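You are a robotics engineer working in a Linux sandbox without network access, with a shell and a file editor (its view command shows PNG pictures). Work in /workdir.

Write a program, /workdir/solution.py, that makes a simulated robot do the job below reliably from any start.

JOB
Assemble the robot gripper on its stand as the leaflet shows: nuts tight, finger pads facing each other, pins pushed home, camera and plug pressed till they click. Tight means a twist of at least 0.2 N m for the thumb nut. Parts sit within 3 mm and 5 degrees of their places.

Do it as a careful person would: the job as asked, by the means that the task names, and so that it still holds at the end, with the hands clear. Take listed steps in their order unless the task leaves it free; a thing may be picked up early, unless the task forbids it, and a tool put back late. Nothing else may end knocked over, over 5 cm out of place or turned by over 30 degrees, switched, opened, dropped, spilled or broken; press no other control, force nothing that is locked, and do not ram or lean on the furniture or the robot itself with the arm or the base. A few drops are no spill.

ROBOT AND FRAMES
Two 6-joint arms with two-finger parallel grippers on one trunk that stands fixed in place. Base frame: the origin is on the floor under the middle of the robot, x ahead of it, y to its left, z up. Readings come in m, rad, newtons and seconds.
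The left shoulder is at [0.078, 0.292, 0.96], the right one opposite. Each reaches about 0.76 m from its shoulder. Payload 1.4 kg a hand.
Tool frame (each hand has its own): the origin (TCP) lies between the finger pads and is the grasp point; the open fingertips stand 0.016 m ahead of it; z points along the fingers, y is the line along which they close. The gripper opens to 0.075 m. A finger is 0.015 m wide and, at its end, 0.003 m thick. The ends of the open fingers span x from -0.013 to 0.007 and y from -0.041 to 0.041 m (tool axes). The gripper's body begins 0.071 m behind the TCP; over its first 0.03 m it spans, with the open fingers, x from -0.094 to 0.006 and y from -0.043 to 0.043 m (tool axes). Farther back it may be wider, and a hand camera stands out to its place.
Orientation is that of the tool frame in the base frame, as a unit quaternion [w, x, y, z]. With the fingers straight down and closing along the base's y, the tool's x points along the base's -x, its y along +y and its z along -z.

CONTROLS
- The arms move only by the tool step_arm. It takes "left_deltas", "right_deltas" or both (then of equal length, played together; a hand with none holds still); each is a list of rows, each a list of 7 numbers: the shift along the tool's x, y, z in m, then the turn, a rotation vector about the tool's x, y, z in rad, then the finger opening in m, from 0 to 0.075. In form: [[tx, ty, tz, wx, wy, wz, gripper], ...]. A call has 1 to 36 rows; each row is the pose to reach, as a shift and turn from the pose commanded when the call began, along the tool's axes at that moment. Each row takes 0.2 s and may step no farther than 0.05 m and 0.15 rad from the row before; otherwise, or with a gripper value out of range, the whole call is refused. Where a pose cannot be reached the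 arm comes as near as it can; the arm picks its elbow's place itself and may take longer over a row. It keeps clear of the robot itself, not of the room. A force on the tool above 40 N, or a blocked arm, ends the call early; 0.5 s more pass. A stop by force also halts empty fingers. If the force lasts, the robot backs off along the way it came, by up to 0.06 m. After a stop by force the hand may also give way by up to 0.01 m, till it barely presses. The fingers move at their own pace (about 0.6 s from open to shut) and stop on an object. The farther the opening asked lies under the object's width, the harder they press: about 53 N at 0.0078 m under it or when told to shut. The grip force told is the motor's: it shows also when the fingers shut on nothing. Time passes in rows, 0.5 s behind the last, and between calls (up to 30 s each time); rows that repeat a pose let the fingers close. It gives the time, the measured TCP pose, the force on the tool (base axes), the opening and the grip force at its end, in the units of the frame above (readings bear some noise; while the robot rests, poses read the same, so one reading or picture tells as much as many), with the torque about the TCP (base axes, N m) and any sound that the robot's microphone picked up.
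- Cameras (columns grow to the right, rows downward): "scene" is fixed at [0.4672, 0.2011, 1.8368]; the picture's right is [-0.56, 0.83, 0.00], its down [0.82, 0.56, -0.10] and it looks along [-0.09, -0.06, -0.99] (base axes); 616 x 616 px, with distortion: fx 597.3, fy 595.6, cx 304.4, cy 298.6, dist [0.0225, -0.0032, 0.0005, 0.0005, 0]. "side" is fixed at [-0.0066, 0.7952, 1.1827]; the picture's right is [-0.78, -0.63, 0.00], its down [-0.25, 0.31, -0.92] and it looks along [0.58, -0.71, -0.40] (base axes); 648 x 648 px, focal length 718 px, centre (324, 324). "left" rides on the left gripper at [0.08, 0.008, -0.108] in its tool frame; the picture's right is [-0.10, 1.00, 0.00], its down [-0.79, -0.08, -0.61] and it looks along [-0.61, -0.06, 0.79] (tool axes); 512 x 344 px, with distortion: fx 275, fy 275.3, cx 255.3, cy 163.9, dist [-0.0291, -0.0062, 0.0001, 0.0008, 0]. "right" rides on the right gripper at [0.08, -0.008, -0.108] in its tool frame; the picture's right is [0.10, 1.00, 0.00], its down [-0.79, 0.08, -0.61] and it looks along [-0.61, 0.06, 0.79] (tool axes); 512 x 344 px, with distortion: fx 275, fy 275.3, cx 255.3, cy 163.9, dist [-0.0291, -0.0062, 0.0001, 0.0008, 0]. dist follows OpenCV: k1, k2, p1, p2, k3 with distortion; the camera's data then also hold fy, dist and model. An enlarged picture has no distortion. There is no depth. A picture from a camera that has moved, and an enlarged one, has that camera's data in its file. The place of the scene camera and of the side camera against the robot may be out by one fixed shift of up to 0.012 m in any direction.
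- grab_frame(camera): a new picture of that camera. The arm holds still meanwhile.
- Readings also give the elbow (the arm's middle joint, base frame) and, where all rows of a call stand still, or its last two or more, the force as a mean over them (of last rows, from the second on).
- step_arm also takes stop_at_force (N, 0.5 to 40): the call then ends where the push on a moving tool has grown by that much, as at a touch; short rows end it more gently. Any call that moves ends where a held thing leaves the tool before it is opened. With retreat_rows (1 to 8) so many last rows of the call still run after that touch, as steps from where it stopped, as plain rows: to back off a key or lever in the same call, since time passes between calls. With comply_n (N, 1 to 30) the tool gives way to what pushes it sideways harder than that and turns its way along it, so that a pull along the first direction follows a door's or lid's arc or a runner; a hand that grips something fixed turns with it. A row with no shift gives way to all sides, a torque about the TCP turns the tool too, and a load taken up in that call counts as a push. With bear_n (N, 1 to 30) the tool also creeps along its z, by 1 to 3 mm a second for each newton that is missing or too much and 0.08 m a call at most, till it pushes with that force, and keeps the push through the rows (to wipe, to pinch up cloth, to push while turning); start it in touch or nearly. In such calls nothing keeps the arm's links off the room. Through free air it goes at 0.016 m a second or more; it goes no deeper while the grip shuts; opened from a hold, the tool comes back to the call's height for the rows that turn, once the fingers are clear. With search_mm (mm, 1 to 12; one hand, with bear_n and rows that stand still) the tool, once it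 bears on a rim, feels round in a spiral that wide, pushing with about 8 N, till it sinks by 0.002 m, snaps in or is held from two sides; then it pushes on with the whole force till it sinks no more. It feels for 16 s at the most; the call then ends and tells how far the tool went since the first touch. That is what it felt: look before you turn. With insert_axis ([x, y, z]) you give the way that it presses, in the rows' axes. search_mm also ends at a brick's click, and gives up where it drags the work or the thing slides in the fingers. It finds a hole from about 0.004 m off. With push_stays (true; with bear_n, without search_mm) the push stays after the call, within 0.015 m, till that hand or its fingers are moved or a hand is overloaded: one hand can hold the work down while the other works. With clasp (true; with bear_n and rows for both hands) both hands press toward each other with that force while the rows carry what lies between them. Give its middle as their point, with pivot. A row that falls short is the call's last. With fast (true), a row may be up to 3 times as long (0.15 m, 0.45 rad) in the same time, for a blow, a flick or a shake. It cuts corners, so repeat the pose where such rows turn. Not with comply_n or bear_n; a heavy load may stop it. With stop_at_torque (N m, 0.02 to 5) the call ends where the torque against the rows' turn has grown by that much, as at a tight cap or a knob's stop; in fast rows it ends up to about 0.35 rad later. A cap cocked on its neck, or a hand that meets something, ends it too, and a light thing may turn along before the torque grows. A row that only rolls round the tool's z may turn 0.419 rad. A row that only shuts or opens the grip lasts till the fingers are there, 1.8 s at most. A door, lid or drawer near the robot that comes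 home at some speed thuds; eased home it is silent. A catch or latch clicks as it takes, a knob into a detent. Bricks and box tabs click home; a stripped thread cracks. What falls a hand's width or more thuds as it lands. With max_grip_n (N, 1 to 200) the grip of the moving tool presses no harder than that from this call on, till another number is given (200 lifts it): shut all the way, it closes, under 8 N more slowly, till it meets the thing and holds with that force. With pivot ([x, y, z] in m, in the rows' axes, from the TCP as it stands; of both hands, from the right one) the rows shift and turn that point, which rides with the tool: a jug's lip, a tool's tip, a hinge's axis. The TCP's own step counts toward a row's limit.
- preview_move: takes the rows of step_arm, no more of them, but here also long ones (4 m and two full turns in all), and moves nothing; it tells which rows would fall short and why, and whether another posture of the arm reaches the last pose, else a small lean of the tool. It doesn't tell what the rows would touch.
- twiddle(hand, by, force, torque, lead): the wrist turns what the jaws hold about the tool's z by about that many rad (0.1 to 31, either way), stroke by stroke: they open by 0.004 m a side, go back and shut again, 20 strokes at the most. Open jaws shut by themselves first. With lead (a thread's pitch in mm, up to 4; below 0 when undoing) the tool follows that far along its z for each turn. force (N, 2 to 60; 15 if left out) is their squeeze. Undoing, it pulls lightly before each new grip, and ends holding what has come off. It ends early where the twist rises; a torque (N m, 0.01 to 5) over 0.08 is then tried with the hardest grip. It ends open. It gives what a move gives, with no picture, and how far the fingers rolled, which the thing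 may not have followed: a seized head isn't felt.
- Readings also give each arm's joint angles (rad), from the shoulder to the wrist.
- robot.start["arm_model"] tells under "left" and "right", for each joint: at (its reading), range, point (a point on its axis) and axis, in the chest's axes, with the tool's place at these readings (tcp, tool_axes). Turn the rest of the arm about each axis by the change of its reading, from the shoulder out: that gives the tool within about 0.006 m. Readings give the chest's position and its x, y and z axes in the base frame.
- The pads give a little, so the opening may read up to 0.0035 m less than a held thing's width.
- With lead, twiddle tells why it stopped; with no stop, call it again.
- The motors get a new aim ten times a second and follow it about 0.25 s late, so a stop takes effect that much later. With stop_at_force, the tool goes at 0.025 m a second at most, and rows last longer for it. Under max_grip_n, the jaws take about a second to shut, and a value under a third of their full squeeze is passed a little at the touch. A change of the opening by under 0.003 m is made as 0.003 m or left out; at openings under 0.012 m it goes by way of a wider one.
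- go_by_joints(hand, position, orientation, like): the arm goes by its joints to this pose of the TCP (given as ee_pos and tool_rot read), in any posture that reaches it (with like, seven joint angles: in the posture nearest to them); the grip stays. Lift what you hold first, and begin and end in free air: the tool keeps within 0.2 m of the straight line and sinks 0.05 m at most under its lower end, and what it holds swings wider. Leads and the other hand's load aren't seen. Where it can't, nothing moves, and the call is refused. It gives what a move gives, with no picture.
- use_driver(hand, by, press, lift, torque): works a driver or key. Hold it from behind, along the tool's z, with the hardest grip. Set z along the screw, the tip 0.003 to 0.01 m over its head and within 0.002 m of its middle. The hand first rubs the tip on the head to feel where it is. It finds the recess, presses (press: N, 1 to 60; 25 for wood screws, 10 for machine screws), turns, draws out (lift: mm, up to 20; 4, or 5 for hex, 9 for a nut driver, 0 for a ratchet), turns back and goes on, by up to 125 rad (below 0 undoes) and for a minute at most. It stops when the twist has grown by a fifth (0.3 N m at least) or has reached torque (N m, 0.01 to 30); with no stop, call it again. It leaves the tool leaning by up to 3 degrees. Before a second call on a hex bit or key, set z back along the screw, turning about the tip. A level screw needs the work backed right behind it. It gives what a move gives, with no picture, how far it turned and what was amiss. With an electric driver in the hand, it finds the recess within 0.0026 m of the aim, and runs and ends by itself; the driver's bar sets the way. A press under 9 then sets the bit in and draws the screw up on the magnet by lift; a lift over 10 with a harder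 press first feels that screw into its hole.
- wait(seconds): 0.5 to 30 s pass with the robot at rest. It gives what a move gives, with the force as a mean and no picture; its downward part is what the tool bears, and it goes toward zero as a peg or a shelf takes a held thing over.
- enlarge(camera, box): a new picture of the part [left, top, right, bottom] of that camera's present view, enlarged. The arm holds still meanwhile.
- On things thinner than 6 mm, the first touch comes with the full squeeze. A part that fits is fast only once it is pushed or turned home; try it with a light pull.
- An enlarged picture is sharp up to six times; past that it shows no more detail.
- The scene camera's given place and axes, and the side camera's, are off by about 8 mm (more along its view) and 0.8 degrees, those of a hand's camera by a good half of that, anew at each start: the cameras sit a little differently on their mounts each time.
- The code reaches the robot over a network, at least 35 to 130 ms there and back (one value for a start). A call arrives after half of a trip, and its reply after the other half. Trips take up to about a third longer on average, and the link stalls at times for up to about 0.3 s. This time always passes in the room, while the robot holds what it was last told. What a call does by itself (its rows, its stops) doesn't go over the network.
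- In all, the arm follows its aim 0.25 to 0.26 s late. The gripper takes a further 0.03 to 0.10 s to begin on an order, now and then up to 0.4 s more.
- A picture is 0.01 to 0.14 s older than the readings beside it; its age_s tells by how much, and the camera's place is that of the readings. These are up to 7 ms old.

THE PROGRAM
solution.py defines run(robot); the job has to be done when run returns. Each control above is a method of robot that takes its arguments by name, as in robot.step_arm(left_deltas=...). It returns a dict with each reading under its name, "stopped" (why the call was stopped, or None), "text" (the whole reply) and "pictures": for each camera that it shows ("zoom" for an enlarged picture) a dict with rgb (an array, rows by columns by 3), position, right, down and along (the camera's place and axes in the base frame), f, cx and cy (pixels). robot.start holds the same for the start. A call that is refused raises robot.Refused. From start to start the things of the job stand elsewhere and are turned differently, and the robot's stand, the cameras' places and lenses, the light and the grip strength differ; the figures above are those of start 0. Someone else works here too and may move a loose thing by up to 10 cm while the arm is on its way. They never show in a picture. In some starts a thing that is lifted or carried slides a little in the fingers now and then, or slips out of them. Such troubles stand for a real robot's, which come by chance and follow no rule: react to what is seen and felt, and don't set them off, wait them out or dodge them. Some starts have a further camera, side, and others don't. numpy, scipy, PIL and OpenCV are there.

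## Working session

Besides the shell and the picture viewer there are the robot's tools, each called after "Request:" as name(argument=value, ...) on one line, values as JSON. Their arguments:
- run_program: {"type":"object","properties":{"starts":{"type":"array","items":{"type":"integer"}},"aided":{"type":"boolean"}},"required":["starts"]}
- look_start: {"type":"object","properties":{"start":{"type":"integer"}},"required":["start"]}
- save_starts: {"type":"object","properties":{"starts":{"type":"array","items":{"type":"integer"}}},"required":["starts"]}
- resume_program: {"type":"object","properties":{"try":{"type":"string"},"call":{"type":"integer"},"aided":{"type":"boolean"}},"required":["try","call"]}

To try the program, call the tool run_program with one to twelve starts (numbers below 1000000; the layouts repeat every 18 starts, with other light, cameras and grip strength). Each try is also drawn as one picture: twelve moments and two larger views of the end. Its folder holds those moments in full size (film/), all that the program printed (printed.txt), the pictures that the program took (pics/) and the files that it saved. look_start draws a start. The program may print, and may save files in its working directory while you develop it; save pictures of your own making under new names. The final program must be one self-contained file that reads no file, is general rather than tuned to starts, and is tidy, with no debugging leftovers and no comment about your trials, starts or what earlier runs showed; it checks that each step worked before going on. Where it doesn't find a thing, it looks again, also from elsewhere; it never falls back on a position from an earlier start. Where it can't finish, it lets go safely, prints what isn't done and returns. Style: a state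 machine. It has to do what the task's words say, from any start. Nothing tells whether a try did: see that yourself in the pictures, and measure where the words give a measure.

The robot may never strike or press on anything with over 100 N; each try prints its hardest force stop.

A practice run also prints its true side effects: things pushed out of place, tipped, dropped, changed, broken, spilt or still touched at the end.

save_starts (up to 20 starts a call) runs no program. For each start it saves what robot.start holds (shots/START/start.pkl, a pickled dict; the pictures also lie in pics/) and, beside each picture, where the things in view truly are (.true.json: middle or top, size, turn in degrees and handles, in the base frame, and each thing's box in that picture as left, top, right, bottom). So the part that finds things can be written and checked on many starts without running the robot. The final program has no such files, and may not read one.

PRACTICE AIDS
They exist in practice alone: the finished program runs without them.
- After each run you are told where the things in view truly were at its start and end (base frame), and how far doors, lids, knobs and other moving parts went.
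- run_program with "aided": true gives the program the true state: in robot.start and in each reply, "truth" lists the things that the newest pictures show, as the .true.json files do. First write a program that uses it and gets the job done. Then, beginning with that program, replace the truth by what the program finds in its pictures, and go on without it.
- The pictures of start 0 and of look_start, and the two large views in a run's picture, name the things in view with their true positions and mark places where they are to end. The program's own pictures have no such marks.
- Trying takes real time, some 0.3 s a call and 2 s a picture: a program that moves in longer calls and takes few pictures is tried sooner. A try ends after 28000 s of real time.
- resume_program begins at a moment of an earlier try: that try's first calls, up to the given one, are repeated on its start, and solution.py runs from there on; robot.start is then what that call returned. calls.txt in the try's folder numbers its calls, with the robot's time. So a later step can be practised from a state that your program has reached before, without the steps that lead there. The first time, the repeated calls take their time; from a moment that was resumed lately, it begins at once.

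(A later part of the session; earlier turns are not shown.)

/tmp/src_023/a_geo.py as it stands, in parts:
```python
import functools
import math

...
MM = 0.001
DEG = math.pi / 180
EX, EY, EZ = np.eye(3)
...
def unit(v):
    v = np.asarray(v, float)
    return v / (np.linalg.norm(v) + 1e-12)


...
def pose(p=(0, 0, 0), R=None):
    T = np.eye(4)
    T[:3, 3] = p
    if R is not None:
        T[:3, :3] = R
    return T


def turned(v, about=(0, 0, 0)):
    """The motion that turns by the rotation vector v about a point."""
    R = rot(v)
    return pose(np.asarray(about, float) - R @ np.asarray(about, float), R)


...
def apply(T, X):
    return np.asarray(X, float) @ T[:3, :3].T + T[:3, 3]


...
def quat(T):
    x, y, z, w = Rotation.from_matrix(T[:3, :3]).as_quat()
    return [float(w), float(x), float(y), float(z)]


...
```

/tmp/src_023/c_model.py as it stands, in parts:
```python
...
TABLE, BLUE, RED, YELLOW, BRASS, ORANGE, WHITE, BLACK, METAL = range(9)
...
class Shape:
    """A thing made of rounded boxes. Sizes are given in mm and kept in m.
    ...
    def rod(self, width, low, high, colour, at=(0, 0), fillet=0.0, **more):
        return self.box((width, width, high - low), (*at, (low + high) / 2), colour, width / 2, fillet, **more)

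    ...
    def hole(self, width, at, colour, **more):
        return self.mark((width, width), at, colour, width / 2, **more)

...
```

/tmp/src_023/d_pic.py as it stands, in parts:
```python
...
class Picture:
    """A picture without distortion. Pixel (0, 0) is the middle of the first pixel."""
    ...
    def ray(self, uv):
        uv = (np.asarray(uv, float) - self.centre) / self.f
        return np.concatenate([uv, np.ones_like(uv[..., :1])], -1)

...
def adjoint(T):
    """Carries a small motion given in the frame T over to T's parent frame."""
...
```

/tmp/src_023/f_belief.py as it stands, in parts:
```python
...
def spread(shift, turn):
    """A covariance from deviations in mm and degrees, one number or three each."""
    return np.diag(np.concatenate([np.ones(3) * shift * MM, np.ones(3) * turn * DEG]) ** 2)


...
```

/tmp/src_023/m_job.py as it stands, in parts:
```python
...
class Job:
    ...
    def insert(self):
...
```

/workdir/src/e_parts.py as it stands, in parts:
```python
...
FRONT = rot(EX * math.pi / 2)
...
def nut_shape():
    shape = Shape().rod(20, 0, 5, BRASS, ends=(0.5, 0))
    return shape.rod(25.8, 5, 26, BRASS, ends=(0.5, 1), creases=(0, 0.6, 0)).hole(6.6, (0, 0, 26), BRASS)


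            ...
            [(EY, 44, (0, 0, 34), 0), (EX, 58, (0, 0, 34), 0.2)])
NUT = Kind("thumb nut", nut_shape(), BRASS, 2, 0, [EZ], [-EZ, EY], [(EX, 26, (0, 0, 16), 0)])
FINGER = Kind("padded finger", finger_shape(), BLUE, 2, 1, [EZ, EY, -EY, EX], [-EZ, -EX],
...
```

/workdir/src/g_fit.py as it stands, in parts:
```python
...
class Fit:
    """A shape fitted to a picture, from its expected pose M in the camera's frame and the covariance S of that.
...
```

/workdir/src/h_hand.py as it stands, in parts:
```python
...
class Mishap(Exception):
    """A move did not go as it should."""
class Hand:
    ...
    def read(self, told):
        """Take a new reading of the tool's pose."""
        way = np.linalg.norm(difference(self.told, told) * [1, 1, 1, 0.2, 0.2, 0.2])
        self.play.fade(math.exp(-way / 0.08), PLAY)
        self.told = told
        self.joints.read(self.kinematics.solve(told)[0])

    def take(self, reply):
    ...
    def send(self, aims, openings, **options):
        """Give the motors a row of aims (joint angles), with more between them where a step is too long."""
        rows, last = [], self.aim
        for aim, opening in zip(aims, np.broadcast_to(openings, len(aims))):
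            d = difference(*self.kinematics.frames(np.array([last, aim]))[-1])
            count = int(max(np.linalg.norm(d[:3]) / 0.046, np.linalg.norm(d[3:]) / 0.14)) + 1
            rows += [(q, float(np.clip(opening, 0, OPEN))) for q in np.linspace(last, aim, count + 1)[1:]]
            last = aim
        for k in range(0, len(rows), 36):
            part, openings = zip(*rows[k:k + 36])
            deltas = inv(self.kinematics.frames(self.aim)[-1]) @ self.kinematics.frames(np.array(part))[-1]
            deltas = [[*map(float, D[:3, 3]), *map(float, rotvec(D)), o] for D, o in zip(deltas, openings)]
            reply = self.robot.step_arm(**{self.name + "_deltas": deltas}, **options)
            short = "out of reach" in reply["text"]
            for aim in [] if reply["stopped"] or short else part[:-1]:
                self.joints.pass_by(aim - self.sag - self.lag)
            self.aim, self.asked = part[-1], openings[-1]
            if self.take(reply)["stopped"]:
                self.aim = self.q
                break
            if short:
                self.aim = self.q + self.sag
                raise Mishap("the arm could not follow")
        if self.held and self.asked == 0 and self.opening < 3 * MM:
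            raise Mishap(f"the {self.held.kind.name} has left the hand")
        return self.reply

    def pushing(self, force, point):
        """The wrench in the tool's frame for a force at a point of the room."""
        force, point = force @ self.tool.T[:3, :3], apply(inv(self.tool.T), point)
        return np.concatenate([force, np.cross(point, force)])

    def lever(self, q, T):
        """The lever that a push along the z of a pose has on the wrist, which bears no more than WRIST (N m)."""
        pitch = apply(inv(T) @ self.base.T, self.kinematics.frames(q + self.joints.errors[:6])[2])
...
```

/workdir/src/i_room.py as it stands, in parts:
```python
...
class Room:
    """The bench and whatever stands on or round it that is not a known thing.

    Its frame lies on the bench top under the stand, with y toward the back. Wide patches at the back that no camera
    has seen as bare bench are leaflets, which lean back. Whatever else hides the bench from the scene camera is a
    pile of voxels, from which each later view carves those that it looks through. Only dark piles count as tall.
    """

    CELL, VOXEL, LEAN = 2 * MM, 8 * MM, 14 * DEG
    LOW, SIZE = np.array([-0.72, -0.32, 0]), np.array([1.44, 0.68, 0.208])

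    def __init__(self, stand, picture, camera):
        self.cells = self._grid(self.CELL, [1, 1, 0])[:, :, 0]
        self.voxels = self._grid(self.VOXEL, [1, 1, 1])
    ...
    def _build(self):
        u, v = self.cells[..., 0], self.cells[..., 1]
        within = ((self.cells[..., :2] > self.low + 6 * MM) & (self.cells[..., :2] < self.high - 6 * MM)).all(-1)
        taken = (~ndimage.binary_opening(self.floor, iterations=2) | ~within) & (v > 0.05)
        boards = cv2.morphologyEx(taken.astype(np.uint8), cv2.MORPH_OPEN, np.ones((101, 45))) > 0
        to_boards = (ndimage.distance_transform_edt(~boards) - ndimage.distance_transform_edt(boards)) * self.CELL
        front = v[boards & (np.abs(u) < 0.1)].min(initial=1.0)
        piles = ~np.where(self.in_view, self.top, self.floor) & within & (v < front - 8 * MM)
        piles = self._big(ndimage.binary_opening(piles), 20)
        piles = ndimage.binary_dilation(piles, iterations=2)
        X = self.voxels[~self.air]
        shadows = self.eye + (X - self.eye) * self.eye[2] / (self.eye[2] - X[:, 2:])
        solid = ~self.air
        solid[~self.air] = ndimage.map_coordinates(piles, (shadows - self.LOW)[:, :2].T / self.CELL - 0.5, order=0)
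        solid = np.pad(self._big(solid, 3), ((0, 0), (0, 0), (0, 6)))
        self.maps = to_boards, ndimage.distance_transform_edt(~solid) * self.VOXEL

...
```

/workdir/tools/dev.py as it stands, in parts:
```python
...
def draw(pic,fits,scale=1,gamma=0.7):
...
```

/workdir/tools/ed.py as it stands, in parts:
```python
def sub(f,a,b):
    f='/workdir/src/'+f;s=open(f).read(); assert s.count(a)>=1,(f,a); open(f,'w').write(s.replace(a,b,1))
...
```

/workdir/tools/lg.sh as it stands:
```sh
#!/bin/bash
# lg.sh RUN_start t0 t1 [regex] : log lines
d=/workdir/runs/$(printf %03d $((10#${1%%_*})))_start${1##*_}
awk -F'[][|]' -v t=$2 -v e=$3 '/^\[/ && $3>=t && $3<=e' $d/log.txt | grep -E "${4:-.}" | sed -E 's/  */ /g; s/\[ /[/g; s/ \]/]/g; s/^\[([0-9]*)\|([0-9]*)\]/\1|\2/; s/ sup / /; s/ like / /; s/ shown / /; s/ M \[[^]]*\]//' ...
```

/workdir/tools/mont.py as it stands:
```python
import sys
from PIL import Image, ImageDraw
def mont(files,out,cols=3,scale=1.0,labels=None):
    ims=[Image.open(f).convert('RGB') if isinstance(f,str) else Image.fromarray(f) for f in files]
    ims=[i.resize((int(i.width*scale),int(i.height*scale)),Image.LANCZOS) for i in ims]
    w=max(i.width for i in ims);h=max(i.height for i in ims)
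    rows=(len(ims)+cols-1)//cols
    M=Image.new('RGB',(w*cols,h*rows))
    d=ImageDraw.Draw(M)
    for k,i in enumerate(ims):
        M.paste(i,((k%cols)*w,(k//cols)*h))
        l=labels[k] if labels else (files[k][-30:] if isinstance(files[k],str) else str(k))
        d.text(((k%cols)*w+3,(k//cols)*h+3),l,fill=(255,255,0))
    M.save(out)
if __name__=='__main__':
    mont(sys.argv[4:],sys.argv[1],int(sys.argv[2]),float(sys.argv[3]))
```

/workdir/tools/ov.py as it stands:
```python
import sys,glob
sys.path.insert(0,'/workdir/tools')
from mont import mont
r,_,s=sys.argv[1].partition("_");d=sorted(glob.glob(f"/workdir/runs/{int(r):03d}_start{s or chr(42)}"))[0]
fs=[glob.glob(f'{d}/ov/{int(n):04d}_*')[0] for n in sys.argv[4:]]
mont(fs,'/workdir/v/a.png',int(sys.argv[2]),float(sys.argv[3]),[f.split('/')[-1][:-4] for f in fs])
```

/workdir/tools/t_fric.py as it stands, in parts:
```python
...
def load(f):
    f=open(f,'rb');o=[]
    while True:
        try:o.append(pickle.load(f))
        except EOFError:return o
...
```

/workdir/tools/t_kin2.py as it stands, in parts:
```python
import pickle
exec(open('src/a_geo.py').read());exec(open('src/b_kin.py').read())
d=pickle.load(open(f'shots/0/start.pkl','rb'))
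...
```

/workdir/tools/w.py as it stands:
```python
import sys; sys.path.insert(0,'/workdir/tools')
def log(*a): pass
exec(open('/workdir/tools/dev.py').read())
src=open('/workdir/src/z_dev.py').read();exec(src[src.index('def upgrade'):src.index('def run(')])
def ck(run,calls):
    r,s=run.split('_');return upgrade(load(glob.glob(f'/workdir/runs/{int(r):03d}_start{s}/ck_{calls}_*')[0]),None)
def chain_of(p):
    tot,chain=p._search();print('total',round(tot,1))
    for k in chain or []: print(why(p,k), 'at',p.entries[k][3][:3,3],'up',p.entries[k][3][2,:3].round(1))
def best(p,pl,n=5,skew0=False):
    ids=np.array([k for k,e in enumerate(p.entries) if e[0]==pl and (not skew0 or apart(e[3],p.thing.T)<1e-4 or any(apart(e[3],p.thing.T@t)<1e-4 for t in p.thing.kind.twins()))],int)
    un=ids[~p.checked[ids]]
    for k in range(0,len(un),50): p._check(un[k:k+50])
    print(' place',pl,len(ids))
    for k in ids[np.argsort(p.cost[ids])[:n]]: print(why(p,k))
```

```bash
cd /workdir; W=150 tools/lg.sh 36_38 1170 1198 | grep -v 'STATE' | tail -34; ls runs/036_start38/ov | awk -F_ '($2>=972 && $2<=998) && /plug/' | tr '\n' ' '
```

```text
975|1181 fit#495 scene holder9 0.70 1.00 162 sur 0 z5.9 d [-0. 0. -0.1 0. 0. -0.] sd 0.4 0.4
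975|1182 PLAN link plug right 4.5 True take [-0.444 0.252 -0.86] leave [0.834 -0.228 -0.503] [0.419 -0.102 0.802]
975|1182 route 3 0.6
976|1184 mv r 15 [-6.3 -51.2 -35.9 -21.7 27. 87.1 44.5] F [-6.6, -0.5, 0.7] o 44.8 0.1 
978|1185 fit#496 right jaws 0.82 0.00 258 sur 0 z1.9 d [0.1 -0. -0. -0. -0. -0.] sd 0.1 0.1
979|1186 fit#497 right bracket1 0.72 1.00 224 sur 0 z1.4 d [-0.3 -0.3 -0.1 -0. -0. 0.] sd 1.1 0.2
980|1186 fit#498 right stand0 0.63 0.72 392 sur 7 z2.0 d [-0.3 -0.5 -0.2 -0.1 0.1 -0.] sd 0.6 0.2
981|1187 examine link plug 0.43 sur 1 0.52 [3.6 -1.9 -1.3 3.1 0.9 72.4]
982|1187 fit#499 right plug11 0.73 0.75 104 sur 0 z2.0 d [0. 0.1 0.2 -0.7 0.2 0.] sd 21.9 8.7
983|1188 fit#500 scene tray3 0.72 0.81 672 sur 0 z5.3 d [-0.1 -0. -0.2 -0. -0. 0.] sd 0.3 0.1
983|1188 PLAN link plug right 4.5 True take [-0.46 0.271 -0.846] leave [0.834 -0.228 -0.503] [0.419 -0.102 0.802]
983|1188 route 2 0.0
984|1189 mv r 1 [-3. -5.2 9.9 -1.1 1.8 0.1 44.5] F [1.9, -1.0, 0.6] o 44.8 0.0 
986|1190 fit#501 right jaws 0.82 0.00 258 sur 0 z1.9 d [0.1 -0. -0. -0. -0. -0.] sd 0.1 0.1
986|1190 fit#502 right bracket1 0.88 0.98 99 sur 0 z1.0 d [0. 0.2 0.1 -0. -0. -0.] sd 0.7 0.2
987|1190 fit#503 right stand0 0.66 0.74 380 sur 8 z1.9 d [-0.2 0. -0.5 0. -0. -0.1] sd 0.6 0.2
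988|1191 examine link plug 0.50 sur 1 0.43 [0.9 5.5 1.5 -2.2 0.3 -12.5]
988|1191 fit#504 right plug11 0.60 0.72 104 sur 1 z3.7 d [-0.1 -1. -0. -0.1 -0.1 0.2] sd 2.1 5.4
989|1192 mv r 3 [2.3 2.7 56.5 0.1 -0.1 -0.2 44.5] F [1.5, -0.6, 0.6] o 44.8 0.1 
990|1192 fit#505 right plug11 0.62 0.82 99 sur 5 z3.9 d [0.4 2.7 1.4 0.7 -0.1 0.2] sd 1.6 5.2
990|1193 servo [-0.5 2.2 -1.2 -0.4 0.4 -0.2]
991|1193 mv r 1 [-0.9 1.4 -3.2 -0.6 0.3 -0.2 44.5] F [-0.8, 0.5, 0.6] o 44.8 0.1 
992|1193 fit#506 right plug11 0.63 0.81 99 sur 1 z4.1 d [-0.3 0.7 0.5 0.2 0.1 0.1] sd 0.9 5.1
992|1193 servo [0.4 0.1 -1.5 0.1 0.3 -0.3]
993|1194 mv r 3 [2.4 1.3 23.4 0.1 0.2 -0.1 44.5] F [2.0, -0.6, 3.4] o 44.8 0.1 
994|1195 fit#507 right plug11 0.51 0.82 116 sur 1 z3.9 d [-0.1 0.3 0.2 -0.1 0.1 -0.2] sd 0.9 5.1
994|1195 servo [-1.1 0.2 5.1 0.4 -0. -0.3]
995|1195 mv r 1 [-0.5 -1.1 4.1 0.7 -0.3 -0.5 44.5] F [-0.1, -0.9, 4.1] o 44.8 0.3 
996|1196 mv r 1 [0.3 1.4 1.7 -0.3 0.2 0.3 44.5] F [3.6, -1.8, 3.8] o 44.8 0.1 
997|1196 mv r 1 [-0.3 -0.3 1.9 0.2 -0. -0. 44.5] F [2.4, -3.5, 5.6] o 44.8 0.3 
998|1197 mv r 1 [-0. 0.4 1.7 -0.2 0.1 -0. 44.5] F [1.6, -3.0, 7.0] o 44.8 0.3 
998|1197 MISHAP something holds the hand back
999|1197 mv r 6 [-2.3 -2.1 -66.1 -0.2 -1.1 0. 44.5] F [-0.8, -0.1, -0.8] o 44.8 0.1 
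1000|1198 fit#508 scene tray3 0.72 0.81 672 sur 0 z5.3 d [-0.1 -0. -0.2 -0. -0. 0.] sd 0.3 0.1
0493_973_right_plug11.jpg 0499_982_right_plug11.jpg 0504_988_right_plug11.jpg 0505_990_right_plug11.jpg 0506_992_right_plug11.jpg 0507_994_right_plug11.jpg 
```

```bash
cd /workdir; python3 tools/ov.py 36_38 3 0.85 493 499 504 505 506 507
```

```text
(no output)
```

View /workdir/v/a.png

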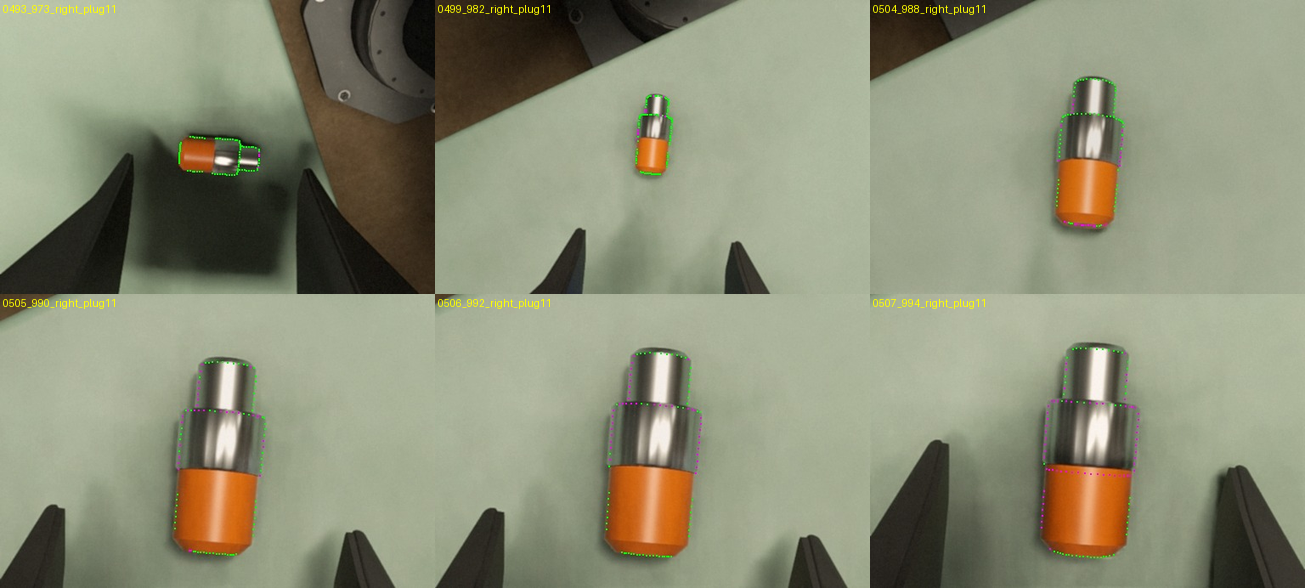

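```bash
cd /workdir; cat > /tmp/e.py <<'E'
exec(open('/workdir/tools/ed.py').read())
# anchor
sub('h_hand.py','''            if self.take(reply)["stopped"]:
                self.aim = self.q
                break
            if short:
                self.aim = self.q + self.sag
                raise Mishap("the arm could not follow")
''','''            if self.take(reply)["stopped"] or short:
                self.anchor()
                if not reply["stopped"]:
                    raise Mishap("the arm could not follow")
                break
''')
sub('h_hand.py','''            raise Mishap(f"the {self.held.kind.name} has left the hand")
        return self.reply
''','''            raise Mishap(f"the {self.held.kind.name} has left the hand")
        return reply

    def anchor(self):
        """After a stop the motors' aim is not known, so set it to where the arm is."""
        self.aim = self.q
        with contextlib.suppress(self.robot.Refused):
            self.take(self.robot.go_by_joints(hand=self.name, position=self.told[:3, 3].tolist(), orientation=quat(self.told),
                                              like=list(self.reply[self.name + "_joint angles"])))
''')
sub('a_geo.py','import functools\n','import contextlib\nimport functools\n')
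# room support
sub('i_room.py','''        solid = np.pad(self._big''','''        solid &= (ndimage.distance_transform_edt(~solid[..., :3].any(2)) * self.VOXEL < 0.05)[..., None]
        solid = np.pad(self._big''')
sub('i_room.py','''pile of voxels, from which each later view carves those that it looks through. Only dark piles count as tall.''','''pile of voxels, from which each later view carves those that it looks through. Only dark piles count as tall,
    and none reaches far out over its foot.''')
# nut
sub('e_parts.py','''    shape = Shape().rod(20, 0, 5, BRASS, ends=(0.5, 0))
    return shape.rod(25.8, 5, 26, BRASS, ends=(0.5, 1), creases=(0, 0.6, 0)).hole(6.6, (0, 0, 26), BRASS)''','''    shape = Shape().rod(20, 0, 5, BRASS, ends=(0.5, 0), creases=(0.6, 0, 0)).hole(8, (0, 0, 0), BRASS, R=FRONT @ FRONT)
    return shape.rod(25.8, 5, 26, BRASS, ends=(0.5, 1), creases=(0.6, 0.6, 0)).hole(6.6, (0, 0, 26), BRASS)''')
sub('e_parts.py','''[-EZ, EY], [(EX, 26, (0, 0, 16), 0)])''','''[-EZ, EY], [(EX, 26, (0, 0, 16), 0)], [EZ, EY])''')
E
python3 /tmp/e.py; ls runs/036_start42/pics | sed -n '1,4p'; ls runs/036_start42/pics | wc -l; ls runs/036_start42/ck* | sed 's/.*ck_//' | sort -n | tr '\n' ' '; sed -n 1,75p src/d_pic.py
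```

```text
000_left.json
000_left.png
000_right.json
000_right.png
1402
171_choose.pkl 211_choose.pkl 256_choose.pkl 298_choose.pkl 356_choose.pkl 387_choose.pkl 406_choose.pkl 542_choose.pkl 577_choose.pkl 591_choose.pkl 609_choose.pkl 624_choose.pkl 862_choose.pkl 911_choose.pkl 961_choose.pkl 1026_choose.pkl 1090_choose.pkl 1116_choose.pkl 1183_choose.pkl 1207_choose.pkl 1215_choose.pkl 1315_choose.pkl 1316_end.pkl 

# ---------------------------------------------------------------- pictures

BORDER = 30


def ramp(x, low, high):
    return np.clip((x - low) / (high - low), 0, 1)


def tints(rgb):
    """How green, how warm and how light each colour value is."""
    logs = np.log(rgb + 6)
    return logs[..., 1] - (logs[..., 0] + logs[..., 2]) / 2, logs[..., 0] - logs[..., 2], rgb.mean(-1)


def colour_shares(rgb, table):
    """How much each colour value looks like each of COLOURS, given the tints of the bench top."""
    green, warm, light = tints(rgb)
    fade = light / (light + 6)
    green, warm = green - (table[0] - 0.1) * fade, warm - (table[1] + 0.06) * fade
    hue = green / warm.clip(0.1)
    top = ramp(green, 0.035, 0.06) * ramp(green, 0.4, 0.25) * ramp(light, 12, 25)
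    top = top * ramp(warm - green, 0.04, -0.04) * ramp(warm, -0.45, -0.3)
    gold = ramp(warm, 0.12, 0.35) * ramp(hue, 0.12, 0.22)
    red = ramp(warm, 0.25, 0.5) * ramp(hue, -0.12, -0.28)
    orange = ramp(warm, 0.45, 0.75) * ramp(hue, 0.24, 0.14) * ramp(hue, -0.26, -0.14)
    plain = (1 - top) * ramp(np.abs(warm), 0.5, 0.3)
    return np.stack([top, ramp(-warm, 0.35, 0.6), red, gold, np.maximum(gold, 0.6 * ramp(light, 215, 240)), orange,
                     plain * ramp(light / table[2], 0.4, 0.8), plain * ramp(light / table[2], 1.05, 0.7),
                     np.maximum(plain, 0.5 * top)])


class Picture:
    """A picture without distortion. Pixel (0, 0) is the middle of the first pixel."""

    def __init__(self, shot):
        rgb = np.ascontiguousarray(shot["rgb"])
        self.f, self.centre = float(shot["f"]), np.array([shot["cx"], shot["cy"]], float) - 0.5
        self.size = np.array(rgb.shape[1::-1])
        if any(shot.get("dist", ())):
            given = np.array([[self.f, 0, self.centre[0]], [0, shot["fy"], self.centre[1]], [0, 0, 1]])
            wanted = np.array([[self.f, 0, self.centre[0]], [0, self.f, self.centre[1]], [0, 0, 1]])
            maps = cv2.initUndistortRectifyMap(given, np.array(shot["dist"], float), None, wanted,
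                                               tuple(int(n) for n in self.size), cv2.CV_32FC1)
            rgb = cv2.remap(rgb, *maps, cv2.INTER_CUBIC, borderMode=cv2.BORDER_REPLICATE)
        U, _, V = np.linalg.svd(np.array([shot["right"], shot["down"], shot["along"]]).T)
        self.told = pose(shot["position"], U @ V)
        self.raw = rgb
        self.rgb = cv2.GaussianBlur(rgb.astype(np.float32), (0, 0), 0.6)
        self.table = [0.11, -0.03, 155.0]
        self._maps = {}

    def read_table(self, spots):
        """Take the bench top's tints from pixels of which most show it; tells whether there were enough."""
        spots = spots[self.inside(spots, 2)]
        if len(spots) < 60:
            return False
        green, warm, light = tints(self.sample(spots[:, None], cv2.blur(self.rgb, (5, 5)))[:, 0])
        likely = (light > 50) & (green > 0.02) & (green < 0.3) & (np.abs(warm) < 0.45)
        if likely.sum() < max(50, 0.3 * len(spots)):
            return False
        likely &= green > np.percentile(green[likely], 70) - 0.04
        self.table = [float(np.median(tint[likely])) for tint in (green, warm, light)]
        return True

    def pixels(self, X):
        """Where points given in the camera's frame show."""
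        return X[..., :2] / np.maximum(X[..., 2:], 1e-3) * self.f + self.centre

    def ray(self, uv):
        uv = (np.asarray(uv, float) - self.centre) / self.f
        return np.concatenate([uv, np.ones_like(uv[..., :1])], -1)
```

```bash
cd /workdir; export OMP_NUM_THREADS=1; ls runs/036_start42/pics | grep -E '^(62[34]|650)'; cat > tools/flip.py <<'E'
exec(open('/workdir/tools/w.py').read())
from PIL import Image
def shot(d,c,eye):
    for k in range(c,c-4,-1):
        for f in glob.glob(f'{d}/pics/{k:03d}_zoom.png')+glob.glob(f'{d}/pics/{k:03d}_{eye}.png'):
            j=json.load(open(f[:-3]+'json'));j['rgb']=np.array(Image.open(f).convert('RGB'));yield j
FLIP=turned(EX*math.pi,EZ*15.5*MM)
out=[]
for run in sys.argv[1:]:
  d=f'/workdir/runs/{run}'
  for f in sorted(glob.glob(d+'/ov/*_nut*.jpg')):
    n,c,eye,name=f.split('/')[-1][:-4].split('_')
    if eye=='scene': continue
    im=cv2.imread(f)[...,::-1].astype(int)
    m=((im[...,1]>200)&(im[...,0]<70))|((im[...,0]>180)&(im[...,1]<70)&(im[...,2]>180))
    if m.sum()<150: continue
    best=None
    for j in shot(d,int(c),eye):
        p=Picture(j)
        if p.raw.shape==im.shape:
            e=np.abs(255*(p.raw/255.)**0.8-im).mean()
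            if e<6: best=p;break
    if best is None: continue
    p=best;y,x=np.nonzero(m);(cx,cy),(a,b),_=cv2.minAreaRect(np.c_[x,y].astype(np.float32))
    dist=p.f*0.0262/min(a,b);C=p.ray([cx,cy]);C=C/np.linalg.norm(C)*dist*np.linalg.norm(C)
    M=pose(C,p.told[:3,:3].T)@pose(-EZ*0.015)
    A=adjoint(pose(-EZ*.015))
    f0=Fit(p,NUT.shape,M,A@spread([3,3,6],[4,4,.1])@A.T)
    if f0.merit<0.3: continue
    fs=[Fit(p,NUT.shape,f0.M@D,spread(1,1.5)) for D in (pose(),FLIP)]
    ev=[g.shown*(g.support-0.35)*1e3 for g in fs]
    tilt=math.acos(-unit(apply(f0.M,NUT.middle))@f0.M[:3,2])/DEG
    out.append((run,n,name,round(dist*1e3),round(tilt),[round(g.support,2) for g in fs],[round(g.shown*1e3) for g in fs],[round(e) for e in ev]))
    if (run.endswith('42') and name=='nut13' and int(n)>209) or ev[1]>0.8*ev[0]: print(*out[-1])
    if DEVPIC and int(n) in DEVPIC: cv2.imwrite(f'/tmp/f{n}.png',np.hstack([draw(p,[g]) for g in fs])[...,::-1])
print(len(out))
E
sed -i '1a DEVPIC=(210,312,328,344)' tools/flip.py; python3 tools/flip.py 036_start42 | cut -d' ' -f2- | head -60
```

```text
623_zoom.json
623_zoom.png
624_zoom.json
624_zoom.png
650_zoom.json
650_zoom.png
0
```

```bash
cd /workdir; export OMP_NUM_THREADS=1; cat runs/036_start42/pics/650_zoom.json | tr -d ' \n' | cut -c1-400; echo; python3 - <<'E'
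import cv2,numpy as np
a=cv2.imread('/workdir/runs/036_start42/pics/650_zoom.png');b=cv2.imread('/workdir/runs/036_start42/ov/0328_650_right_nut13.jpg');print(a.shape,b.shape,np.abs(255*(a/255.)**.8-b).mean())
im=b[...,::-1].astype(int);m=((im[...,1]>200)&(im[...,0]<70))|((im[...,0]>180)&(im[...,1]<70)&(im[...,2]>180));print(m.sum())
E
```

```text
{"position":[0.419,0.1458,0.9686],"right":[0.9775,0.2107,0.0065],"down":[0.1655,-0.786,0.5955],"along":[0.1306,-0.5811,-0.8033],"f":1213.4,"cx":778.5,"cy":367.2,"age_s":0.085}

(346, 512, 3) (346, 512, 3) 49.74171295690197
55
```

```bash
cd /workdir; export OMP_NUM_THREADS=1; python3 - <<'E'
import cv2,numpy as np,glob
for n in (210,328,369):
  f=glob.glob(f'/workdir/runs/036_start42/ov/{n:04d}_*')[0];b=cv2.imread(f);c=int(f.split('_')[2]);r=[]
  for k in range(200,700):
    for g in glob.glob(f'/workdir/runs/036_start42/pics/{k:03d}_*.png'):
        a=cv2.imread(g)
        if a.shape==b.shape: r.append((np.abs(255*(a[::4,::4]/255.)**.8-b[::4,::4]).mean().round(1),g[-14:]))
  print(c,sorted(r)[:2])
E
ls runs/036_start42/pics | tail -3
```

```text
406 [(np.float64(1.5), 's/438_zoom.png'), (np.float64(36.6), 's/597_zoom.png')]
650 [(np.float64(1.7), 's/695_zoom.png'), (np.float64(29.9), 's/684_zoom.png')]
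862 [(np.float64(43.1), 's/597_zoom.png'), (np.float64(46.2), 's/667_zoom.png')]
998_zoom.png
999_zoom.json
999_zoom.png
```

```bash
cd /workdir; export OMP_NUM_THREADS=1; python3 - <<'E'
s=open('tools/flip.py').read()
a=s.index('def shot');b=s.index('FLIP=')
s=s[:a]+'''def thumbs(d):
    fs=[f for f in sorted(glob.glob(d+'/pics/*.png')) if 'scene' not in f and 'side' not in f]
    return fs,np.array([cv2.resize(255*(cv2.imread(f)/255.)**.8,(12,8),interpolation=cv2.INTER_AREA) for f in fs])
'''+s[b:]
s=s.replace("  for f in sorted(glob.glob(d+'/ov","  pf,th=thumbs(d)\n  for f in sorted(glob.glob(d+'/ov")
a=s.index("    im=cv2.imread(f)");b=s.index("y,x=np.nonzero")
s=s[:a]+'''    im=cv2.imread(f);e=np.abs(th-cv2.resize(im,(12,8),interpolation=cv2.INTER_AREA)).mean((1,2,3))
    if e.min()>3: continue
    g=pf[e.argmin()];j=json.load(open(g[:-3]+'json'));j['rgb']=np.array(Image.open(g).convert('RGB'));p=Picture(j)
    if p.raw.shape!=im.shape: continue
    m=np.abs(255*(p.raw/255.)**.8-im[...,::-1]).max(2)>55
    if m.sum()<100: continue
    '''+s[b:]
open('tools/flip.py','w').write(s)
E
python3 tools/flip.py 036_start42 | cut -d' ' -f2- | head -60
```

```text
0210 nut13 208 39 [0.61, 0.72] [196, 235] [52, 87]
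0260 nut13 270 40 [0.59, 0.73] [198, 236] [48, 90]
0283 nut13 240 30 [0.68, 0.65] [181, 251] [60, 75]
0284 nut13 242 30 [0.68, 0.65] [181, 251] [60, 75]
0301 nut13 236 20 [0.69, 0.57] [177, 251] [60, 56]
0302 nut13 235 20 [0.72, 0.62] [176, 251] [65, 68]
0312 nut13 188 16 [0.76, 0.63] [175, 247] [71, 69]
0322 nut13 178 9 [0.74, 0.64] [125, 188] [49, 54]
0323 nut13 151 21 [0.66, 0.6] [175, 247] [55, 61]
0324 nut13 149 21 [0.67, 0.61] [175, 247] [56, 65]
0325 nut13 128 25 [0.69, 0.65] [176, 249] [61, 76]
0326 nut13 127 26 [0.69, 0.65] [176, 249] [60, 75]
0327 nut13 125 26 [0.69, 0.65] [176, 248] [59, 74]
0328 nut13 145 26 [0.57, 0.6] [176, 248] [39, 61]
0329 nut13 145 34 [0.43, 0.41] [185, 243] [15, 15]
0333 nut13 145 34 [0.43, 0.4] [186, 243] [15, 13]
0337 nut13 145 34 [0.43, 0.41] [186, 243] [16, 16]
0339 nut13 146 26 [0.62, 0.6] [175, 248] [48, 62]
0344 nut13 155 21 [0.61, 0.53] [175, 248] [46, 45]
0348 nut13 160 20 [0.62, 0.54] [174, 249] [48, 46]
0349 nut13 147 33 [0.4, 0.28] [180, 247] [10, -18]
0350 nut13 142 31 [0.38, 0.4] [180, 243] [6, 13]
0354 nut13 163 20 [0.62, 0.52] [175, 249] [47, 43]
0358 nut13 162 19 [0.61, 0.53] [175, 246] [46, 44]
0359 nut13 144 31 [0.39, 0.39] [177, 248] [8, 9]
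0360 nut13 143 31 [0.37, 0.28] [177, 244] [3, -17]
0364 nut13 156 21 [0.63, 0.54] [175, 247] [49, 48]
57
```

```bash
cd /workdir; python3 - <<'E'
import sys
sys.path.insert(0,'tools')
from mont import mont
mont(['/tmp/f328.png','/tmp/f344.png'],'v/a.png',1,1.3,['a','b'])
E
sed -n 95,245p src/d_pic.py
```

```text
            edges = [cv2.GaussianBlur(strength * ((xx - yy) * math.cos(2 * a) + 2 * xy * math.sin(2 * a)), (0, 0), 0.7)
                     for a in np.arange(6) * math.pi / 6]
            maps = np.concatenate([colour_shares(small, self.table), edges]).astype(np.float32)
            self._maps[shrink] = np.pad(maps, ((0, 0), (BORDER, BORDER), (BORDER, BORDER)))
        return self._maps[shrink]


class Sight:
    """One shape as one picture should show it, for its pose M in the camera's frame."""

    def __init__(self, picture, shape, M, blockers=(), spacing=3.0):
        self.picture, self.shape = picture, shape
        self.eye = inv(M)[:3, 3]
        self.blockers = moved(blockers, inv(M))
        self.scale = picture.f / max(apply(M, shape.rows[::20, :3].mean(0))[2], 0.05)
        skip = max(int(spacing / (shape.step * MM * self.scale)), 1)
        X, tangent, across, kind, colour, weight = visible_edges(shape, self.eye, self.blockers, skip)
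        C = apply(M, X)
        keep = (C[:, 2] > 0.02) & picture.inside(picture.pixels(C), 3)
        self.framed = keep.mean() if len(keep) else 0.0
        self.X, self.kind, self.colour, self.weight = X[keep], kind[keep], colour[keep], weight[keep]
        self.tangent, self.across = tangent[keep], across[keep]
        self.length = skip * shape.step * MM
        self.found = None

    def project(self, M):
        """Pixels of the edge samples, and the edges' outward normals in the picture."""
        C = apply(M, self.X)
        uv = self.picture.pixels(C)
        along = self.picture.pixels(C + 1e-4 * self.tangent @ M[:3, :3].T) - uv
        out = self.picture.pixels(C + 1e-4 * self.across @ M[:3, :3].T) - uv
        n = along[:, ::-1] * [1, -1]
        n *= np.sign((n * out).sum(1, keepdims=True)) / (np.linalg.norm(n, axis=1, keepdims=True) + 1e-12)
        return uv, n

    def paint(self, M):
        """Pixels on the faces that show, and the colours that they should have."""
        faces = self.shape.faces
        view = self.eye - faces[:, :3]
        faces = faces[(faces[:, 3:6] * view).sum(1) > 0.2 * np.linalg.norm(view, axis=1)]
        faces = faces[::max(len(faces) // 150, 1)]
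        faces = faces[~hidden(faces[:, :3] + faces[:, 3:6] * 0.4 * MM, self.eye, self.shape.solids + self.blockers)]
        spots = self.picture.pixels(apply(M, faces[:, :3]))
        shown = self.picture.inside(spots)
        return spots[shown], faces[shown, 6].astype(int)

    def likeness(self, M):
        """How well the colours fit, each colour that shows counting about alike."""
        spots, tint = self.paint(M)
        if not len(spots):
            return 0.0
        share = colour_shares(self.picture.sample(spots[:, None])[:, 0], self.picture.table)[tint, np.arange(len(tint))]
        weight = 1 / np.sqrt(np.bincount(tint)[tint] + 4) * np.where(tint == METAL, 0.5, 1)
        return float(share @ weight / weight.sum())

    def motion(self, M):
        """For each sample: how its two pixel numbers change with a small shift and turn of the shape."""
        C = apply(M, self.X)
        rows = np.concatenate([np.broadcast_to(np.eye(2), (len(C), 2, 2)), -C[:, :2, None] / C[:, 2:, None]], 2)
        push = rows * self.picture.f / C[:, 2:, None] @ M[:3, :3]
        return np.concatenate([push, np.cross(self.X[:, None], push)], 2)

    def probes(self, M, shrink):
        """Places, map numbers and weights whose weighted sum of map values tells how well the shape fits."""
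        uv, n = self.project(M)
        way = np.round(np.arctan2(n[:, 1], n[:, 0]) / (math.pi / 6)).astype(int) % 6
        spots, tint = self.paint(M)
        rim = (self.kind == OUTLINE) & (self.colour != METAL)
        return (np.vstack([uv, spots, uv[rim] + n[rim] * 2.0 * shrink]),
                np.concatenate([way + len(COLOURS), tint, self.colour[rim]]),
                np.concatenate([1.5 * self.weight / max(self.weight.sum(), 1), np.full(len(spots), 0.6 / max(len(spots), 1)),
                                np.full(rim.sum(), -0.4 / max(len(uv), 1))]))

    def look(self, M, reach):
        """Look for picture edges up to `reach` pixels to both sides of each sample."""
        uv, n = self.project(M)
        if not len(uv):
            self.found = uv, n, np.zeros((0, 1)), np.zeros((0, 1))
            return
        steps = np.arange(-int(reach) - 4, int(reach) + 5)
        line = uv[:, None] + steps[:, None] * n[:, None]
        side = n[:, None, ::-1] * [1, -1]
        profile = sum(self.picture.sample(line + k * side) for k in (-1.5, 0, 1.5)) / 3
        change = profile[:, 2:] - profile[:, :-2]
        mean = cv2.blur(profile, (9, 1))[:, 1:-1] + 15
        tone = mean / np.linalg.norm(mean, axis=2, keepdims=True)
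        lighter = (change * tone).sum(2)
        tinted = (change * change).sum(2) - lighter ** 2
        power = np.sqrt(lighter ** 2 + 4 * tinted.clip(0)) / np.linalg.norm(mean, axis=2)
        before, here, after = power[:, 2:-4], power[:, 3:-3], power[:, 4:-2]
        offset = steps[4:-4] + 0.5 * (before - after) / np.minimum(before - 2 * here + after, -1e-6)
        merit = here ** 2 / (here ** 2 + 0.07 ** 2) * (1 + 0.5 * here.clip(0, 0.6)) / 1.3
        shares = colour_shares(profile, self.picture.table)
        share = shares[self.colour, np.arange(len(uv))]
        inner, outer = share[:, 2:-6], share[:, 6:-2]
        outline, mark = (self.kind == OUTLINE)[:, None], (self.kind == MARK)[:, None]
        leaves_table = (shares[TABLE, :, 7:-1] - shares[TABLE, :, 1:-7]).clip(0) * outline * ramp(here, 0.015, 0.04)
        merit = (merit + 0.75 * (1 - merit) * leaves_table) * ((here > before) & (here >= after))
        vivid = ((self.colour > TABLE) & (self.colour < WHITE))[:, None]
        plain = ((self.colour == WHITE) | (self.colour == BLACK))[:, None]
        merit = merit * np.where(outline & vivid, (0.15 + 0.85 * inner) * (1 - 0.6 * outer), 1)
        merit = merit * np.where(outline & plain, (0.4 + 0.6 * inner) * (1 - 0.4 * outer), 1)
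        merit = merit * np.where(mark & (lighter[:, 3:-3] < 0), 0.3, 1) * self.picture.inside(line[:, 4:-4], 2)
        best = np.argsort(-merit, 1)[:, :4]
        self.found = uv, n, np.take_along_axis(offset, best, 1).clip(-99, 99), np.take_along_axis(merit, best, 1)

    def misses(self, M, width):
        """For each sample: how far the likeliest picture edge lies from it (pixels), and its weight."""
        uv, n, offset, merit = self.found
        miss = offset - ((self.picture.pixels(apply(M, self.X)) - uv) * n).sum(1, keepdims=True)
        weight = merit / (1 + (miss / width) ** 2) ** 2
        pick = weight.argmax(1)[:, None]
        return np.take_along_axis(miss, pick, 1)[:, 0], np.take_along_axis(weight, pick, 1)[:, 0]

    def support(self, M, width):
        """The share of the edges that the picture bears out."""
        return float(self.misses(M, width)[1] @ self.weight / max(self.weight.sum(), 1)) if len(self.X) else 0.0

    def equations(self, M, width):
        """Normal equations for a small shift and turn of the shape in its own frame."""
        if len(self.X) < 4:
            return np.zeros((6, 6)), np.zeros(6)
        miss, weight = self.misses(M, width)
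        J = (self.found[1][:, :, None] * self.motion(M)).sum(1)
        noise = (0.15 * MM * self.scale) ** 2 + 0.3 ** 2 + (0.25 * width) ** 2
        weight = weight * self.weight / noise * min(self.length / (6 * MM), 1)
        return (J * weight[:, None]).T @ J, J.T @ (weight * miss)


def nudge(T, d):
    """The pose T shifted and turned by the six numbers d in its own frame."""
    return T @ pose(d[:3], rot(d[3:6]))


def adjoint(T):
    """Carries a small motion given in the frame T over to T's parent frame."""
    R, (x, y, z) = T[:3, :3], T[:3, 3]
    A = np.zeros((6, 6))
    A[:3, :3] = A[3:, 3:] = R
    A[:3, 3:] = np.array([[0, -z, y], [z, 0, -x], [-y, x, 0]]) @ R
    return A


def shift_scores(picture, probes, reach, shrink):
    """The score of a set of probes for each shift of the picture within `reach` steps of `shrink` pixels."""
    maps = picture.maps(shrink)
    uv, layer, weight = probes
    at = np.round((uv + 0.5) / shrink - 0.5).astype(int) + BORDER - reach
    good = (at >= 0).all(1) & (at[:, 0] < maps.shape[2] - 2 * reach) & (at[:, 1] < maps.shape[1] - 2 * reach)
    windows = np.lib.stride_tricks.sliding_window_view(maps, (2 * reach + 1,) * 2, (1, 2))
    return np.tensordot(weight[good].astype(np.float32), windows[layer[good], at[good, 1], at[good, 0]], 1)Traceback (most recent call last):
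  File "<stdin>", line 4, in <module>
  File "/workdir/tools/mont.py", line 4, in mont
    ims=[Image.open(f).convert('RGB') if isinstance(f,str) else Image.fromarray(f) for f in files]
         ~~~~~~~~~~^^^
    fp = builtins.open(filename, "rb")
FileNotFoundError: [Errno 2] No such file or directory: '/tmp/f328.png'
```

View /workdir/v/a.png

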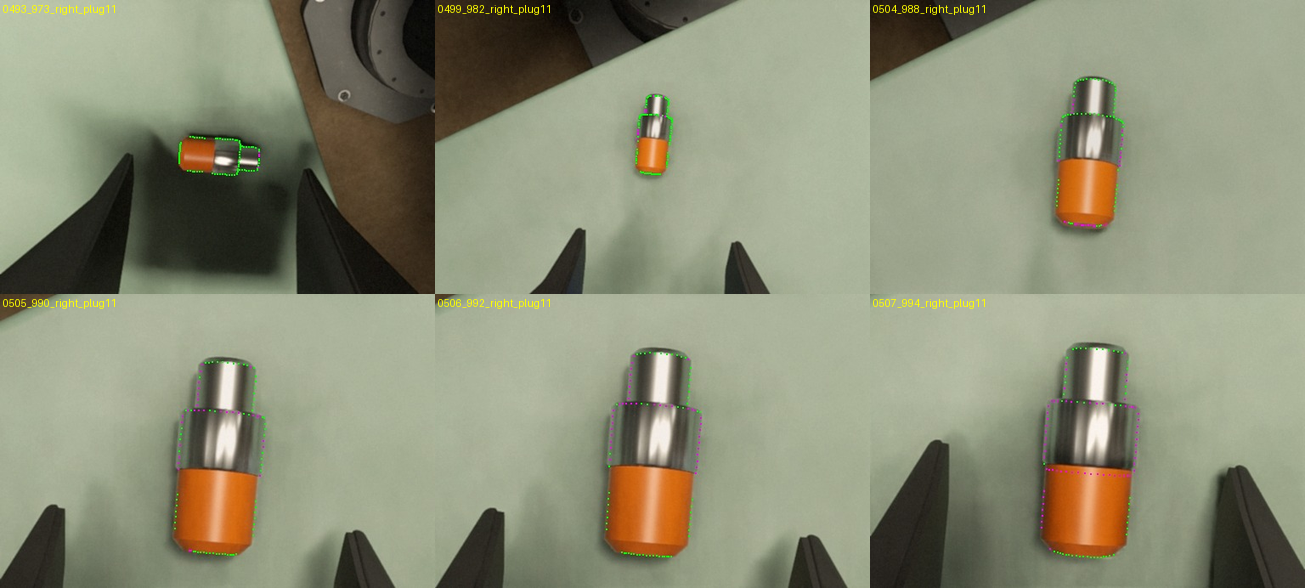

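```bash
cd /workdir; export OMP_NUM_THREADS=1; python3 - <<'E'
s=open('tools/flip.py').read()
a=s.index("    fs=[Fit(p,NUT");b=s.index("print(len(out))")
s=s[:a]+'''    tilt=math.acos(-unit(apply(f0.M,NUT.middle))@f0.M[:3,2])/DEG
    g=Fit(p,COLLAR,f0.M,spread([.5,.5,.8],0.5))
    out.append((run.endswith('42') and name=='nut13' and int(n)>209,round(g.support,2),int(n),round(tilt),round(f0.merit,2),round(p.f/dist/1e3,1)))
'''+'''for up in (True,False): print(up,sorted([o[1:] for o in out if o[0]==up],reverse=not up)[:14])
'''+s[b:]
s=s.replace("out=[]","out=[];COLLAR=Shape().rod(20,30.9,31,METAL,ends=(0,1),creases=(0,1,0))")
open('tools/flip.py','w').write(s)
E
python3 tools/flip.py 036_start42 036_start38 036_start40 036_start43 036_start52
```

```text
True [(0.46, 302, 20, 0.7, 2.5), (0.47, 349, 33, 0.35, 6.6), (0.48, 333, 34, 0.39, 5.2), (0.48, 337, 34, 0.39, 5.2), (0.48, 360, 31, 0.31, 6.8), (0.49, 350, 31, 0.33, 6.8), (0.5, 329, 34, 0.38, 5.2), (0.5, 359, 31, 0.33, 6.7), (0.64, 301, 20, 0.67, 6.9), (0.64, 364, 21, 0.53, 5.9), (0.66, 344, 21, 0.53, 5.9), (0.67, 312, 16, 0.75, 2.6), (0.68, 354, 20, 0.55, 5.5), (0.69, 348, 20, 0.56, 7.0)]
False [(0.84, 703, 84, 0.32, 7.3), (0.49, 199, 73, 0.36, 5.4), (0.41, 476, 71, 0.52, 7.3), (0.41, 277, 62, 0.57, 6.9), (0.41, 241, 72, 0.33, 7.0), (0.4, 222, 72, 0.6, 5.3), (0.4, 198, 73, 0.42, 7.4), (0.39, 534, 77, 0.44, 7.3), (0.39, 228, 73, 0.31, 5.4), (0.38, 197, 72, 0.41, 7.3), (0.37, 235, 72, 0.43, 7.1), (0.36, 537, 72, 0.31, 7.2), (0.35, 525, 78, 0.45, 7.1), (0.35, 489, 74, 0.53, 7.2)]
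268
```

```bash
cd /workdir; export OMP_NUM_THREADS=1; sed -i 's/if o\[0\]==up\]/if o[0]==up and o[3]<58]/; s/\[:14\]/[:9]/' tools/flip.py; python3 tools/flip.py 036_start42 036_start38 036_start40 036_start43 036_start52; grep -h "PLAN thumb" runs/036*/log.txt | cut -c1-130 | sed 's/  */ /g'
```

```text
True [(0.46, 302, 20, 0.7, 2.5), (0.47, 349, 33, 0.35, 6.6), (0.48, 333, 34, 0.39, 5.2), (0.48, 337, 34, 0.39, 5.2), (0.48, 360, 31, 0.31, 6.8), (0.49, 350, 31, 0.33, 6.8), (0.5, 329, 34, 0.38, 5.2), (0.5, 359, 31, 0.33, 6.7), (0.64, 301, 20, 0.67, 6.9)]
False [(0.35, 302, 26, 0.78, 2.6), (0.32, 301, 34, 0.49, 6.4), (0.32, 300, 34, 0.44, 4.9), (0.32, 299, 34, 0.44, 4.9), (0.31, 297, 35, 0.62, 7.6), (0.31, 296, 34, 0.59, 7.4), (0.31, 294, 23, 0.66, 5.3), (0.31, 67, 54, 0.45, 2.7), (0.29, 352, 40, 0.33, 6.5)]
268
[328|343] PLAN thumb nut right 1.9 True take [ 0.425 -0.258 -0.868] leave [ 0.001 0.5 -0.866] [ 0.475 -0.144 0.791]
[459|610] PLAN thumb nut left 2.9 True take [ 0.433 -0.473 -0.767] leave [ 0.165 -0.621 -0.766] [ 0.476 -0.03 0.791]
[415|457] PLAN thumb nut left 2.1 True take [ 0.492 0.059 -0.869] leave [ 0.008 -0.5 -0.866] [0.481 0.149 0.791]
[551|711] PLAN thumb nut left 6.8 False take [-0.004 0.001 -1. ] leave [ 0. 0. -1.] [ 0.35 -0.065 0.72 ]
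[579|737] PLAN thumb nut right 2.9 True take [ 0.562 0.311 -0.767] leave [ 0.156 0.624 -0.766] [0.483 0.035 0.791]
[368|415] PLAN thumb nut left 3.0 True take [ 0.556 -0.327 -0.764] leave [ 0.167 -0.62 -0.766] [ 0.485 -0.034 0.792]
[414|472] PLAN thumb nut left 3.9 True take [ 0.638 -0.068 -0.767] leave [ 0.167 -0.62 -0.766] [ 0.485 -0.034 0.792]
[615|778] PLAN thumb nut right 1.1 True take [ 0.158 -0.083 -0.984] leave [-0.087 0.151 -0.985] [ 0.485 -0.148 0.791]
[631|793] PLAN thumb nut right 1.1 True take [ 0.206 -0.1 -0.973] leave [-0.087 0.151 -0.985] [ 0.485 -0.148 0.791]
[699|651] PLAN thumb nut left 3.4 True take [-0.032 -0.642 -0.766] leave [ 0.157 -0.623 -0.766] [0.537 0.11 0.792]
[826|887] PLAN thumb nut right 3.9 True take [ 0.355 0.54 -0.763] leave [ 0.329 0.552 -0.766] [ 0.535 -0.004 0.791]
[177|173] PLAN thumb nut right 16.4 False take [ 0.306 0.135 -0.942] leave [ 0. 0.342 -0.94 ] [ 0.335 -0.065 0.72 ]
[768|710] PLAN thumb nut right 3.0 True take [ 0.572 -0.284 -0.77 ] leave [ 0.171 0.62 -0.766] [ 0.529 -0.09 0.791]
[898|918] PLAN thumb nut left 3.1 True take [ 0.479 0.428 -0.766] leave [ 0.316 -0.559 -0.766] [0.53 0.024 0.792]
```

```bash
cd /workdir; export OMP_NUM_THREADS=1; sed -i 's/    g=Fit(p,COLLAR,f0.M,spread(\[.5,.5,.8\],0.5))/    g,g2=[Fit(p,C,f0.M,spread([.5,.5,.8],0.5)) for C in COLLAR];g.support-=g2.support/; s/COLLAR=Shape().rod(20,30.9,31,METAL,ends=(0,1),creases=(0,1,0))/COLLAR=[Shape().rod(w,30.9,31,METAL,ends=(0,1),creases=(0,1,0)) for w in (20,15)]/' tools/flip.py; python3 tools/flip.py 036_start42 036_start38 036_start40 036_start43 036_start52
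```

```text
True [(0.15, 333, 34, 0.39, 5.2), (0.15, 337, 34, 0.39, 5.2), (0.15, 349, 33, 0.35, 6.6), (0.16, 350, 31, 0.33, 6.8), (0.16, 359, 31, 0.33, 6.7), (0.16, 360, 31, 0.31, 6.8), (0.17, 329, 34, 0.38, 5.2), (0.36, 302, 20, 0.7, 2.5), (0.45, 210, 39, 0.59, 2.5)]
False [(0.25, 302, 26, 0.78, 2.6), (0.19, 294, 23, 0.66, 5.3), (0.18, 641, 21, 0.67, 7.5), (0.17, 653, 23, 0.69, 7.5), (0.14, 367, 15, 0.58, 6.6), (0.14, 357, 10, 0.45, 7.4), (0.14, 352, 9, 0.43, 7.2), (0.14, 24, 29, 0.52, 5.4), (0.13, 833, 36, 0.38, 0.6)]
268
```

```bash
cd /workdir; ls runs/036*/ov/0{302,294,641}_*nut*; python3 - <<'E'
import sys,glob
sys.path.insert(0,'tools')
from mont import mont
fs=[f for n in (302,294,641) for f in glob.glob(f'runs/036*/ov/{n:04d}_*nut*')][:6]
mont(fs,'v/a.png',3,0.85,[f[9:].replace('/ov/',' ')[:-4] for f in fs])
E
```

```text
runs/036_start40/ov/0294_557_left_nut8.jpg
runs/036_start40/ov/0302_576_left_nut8.jpg
runs/036_start40/ov/0641_1140_left_nut8.jpg
runs/036_start42/ov/0302_609_left_nut13.jpg
```

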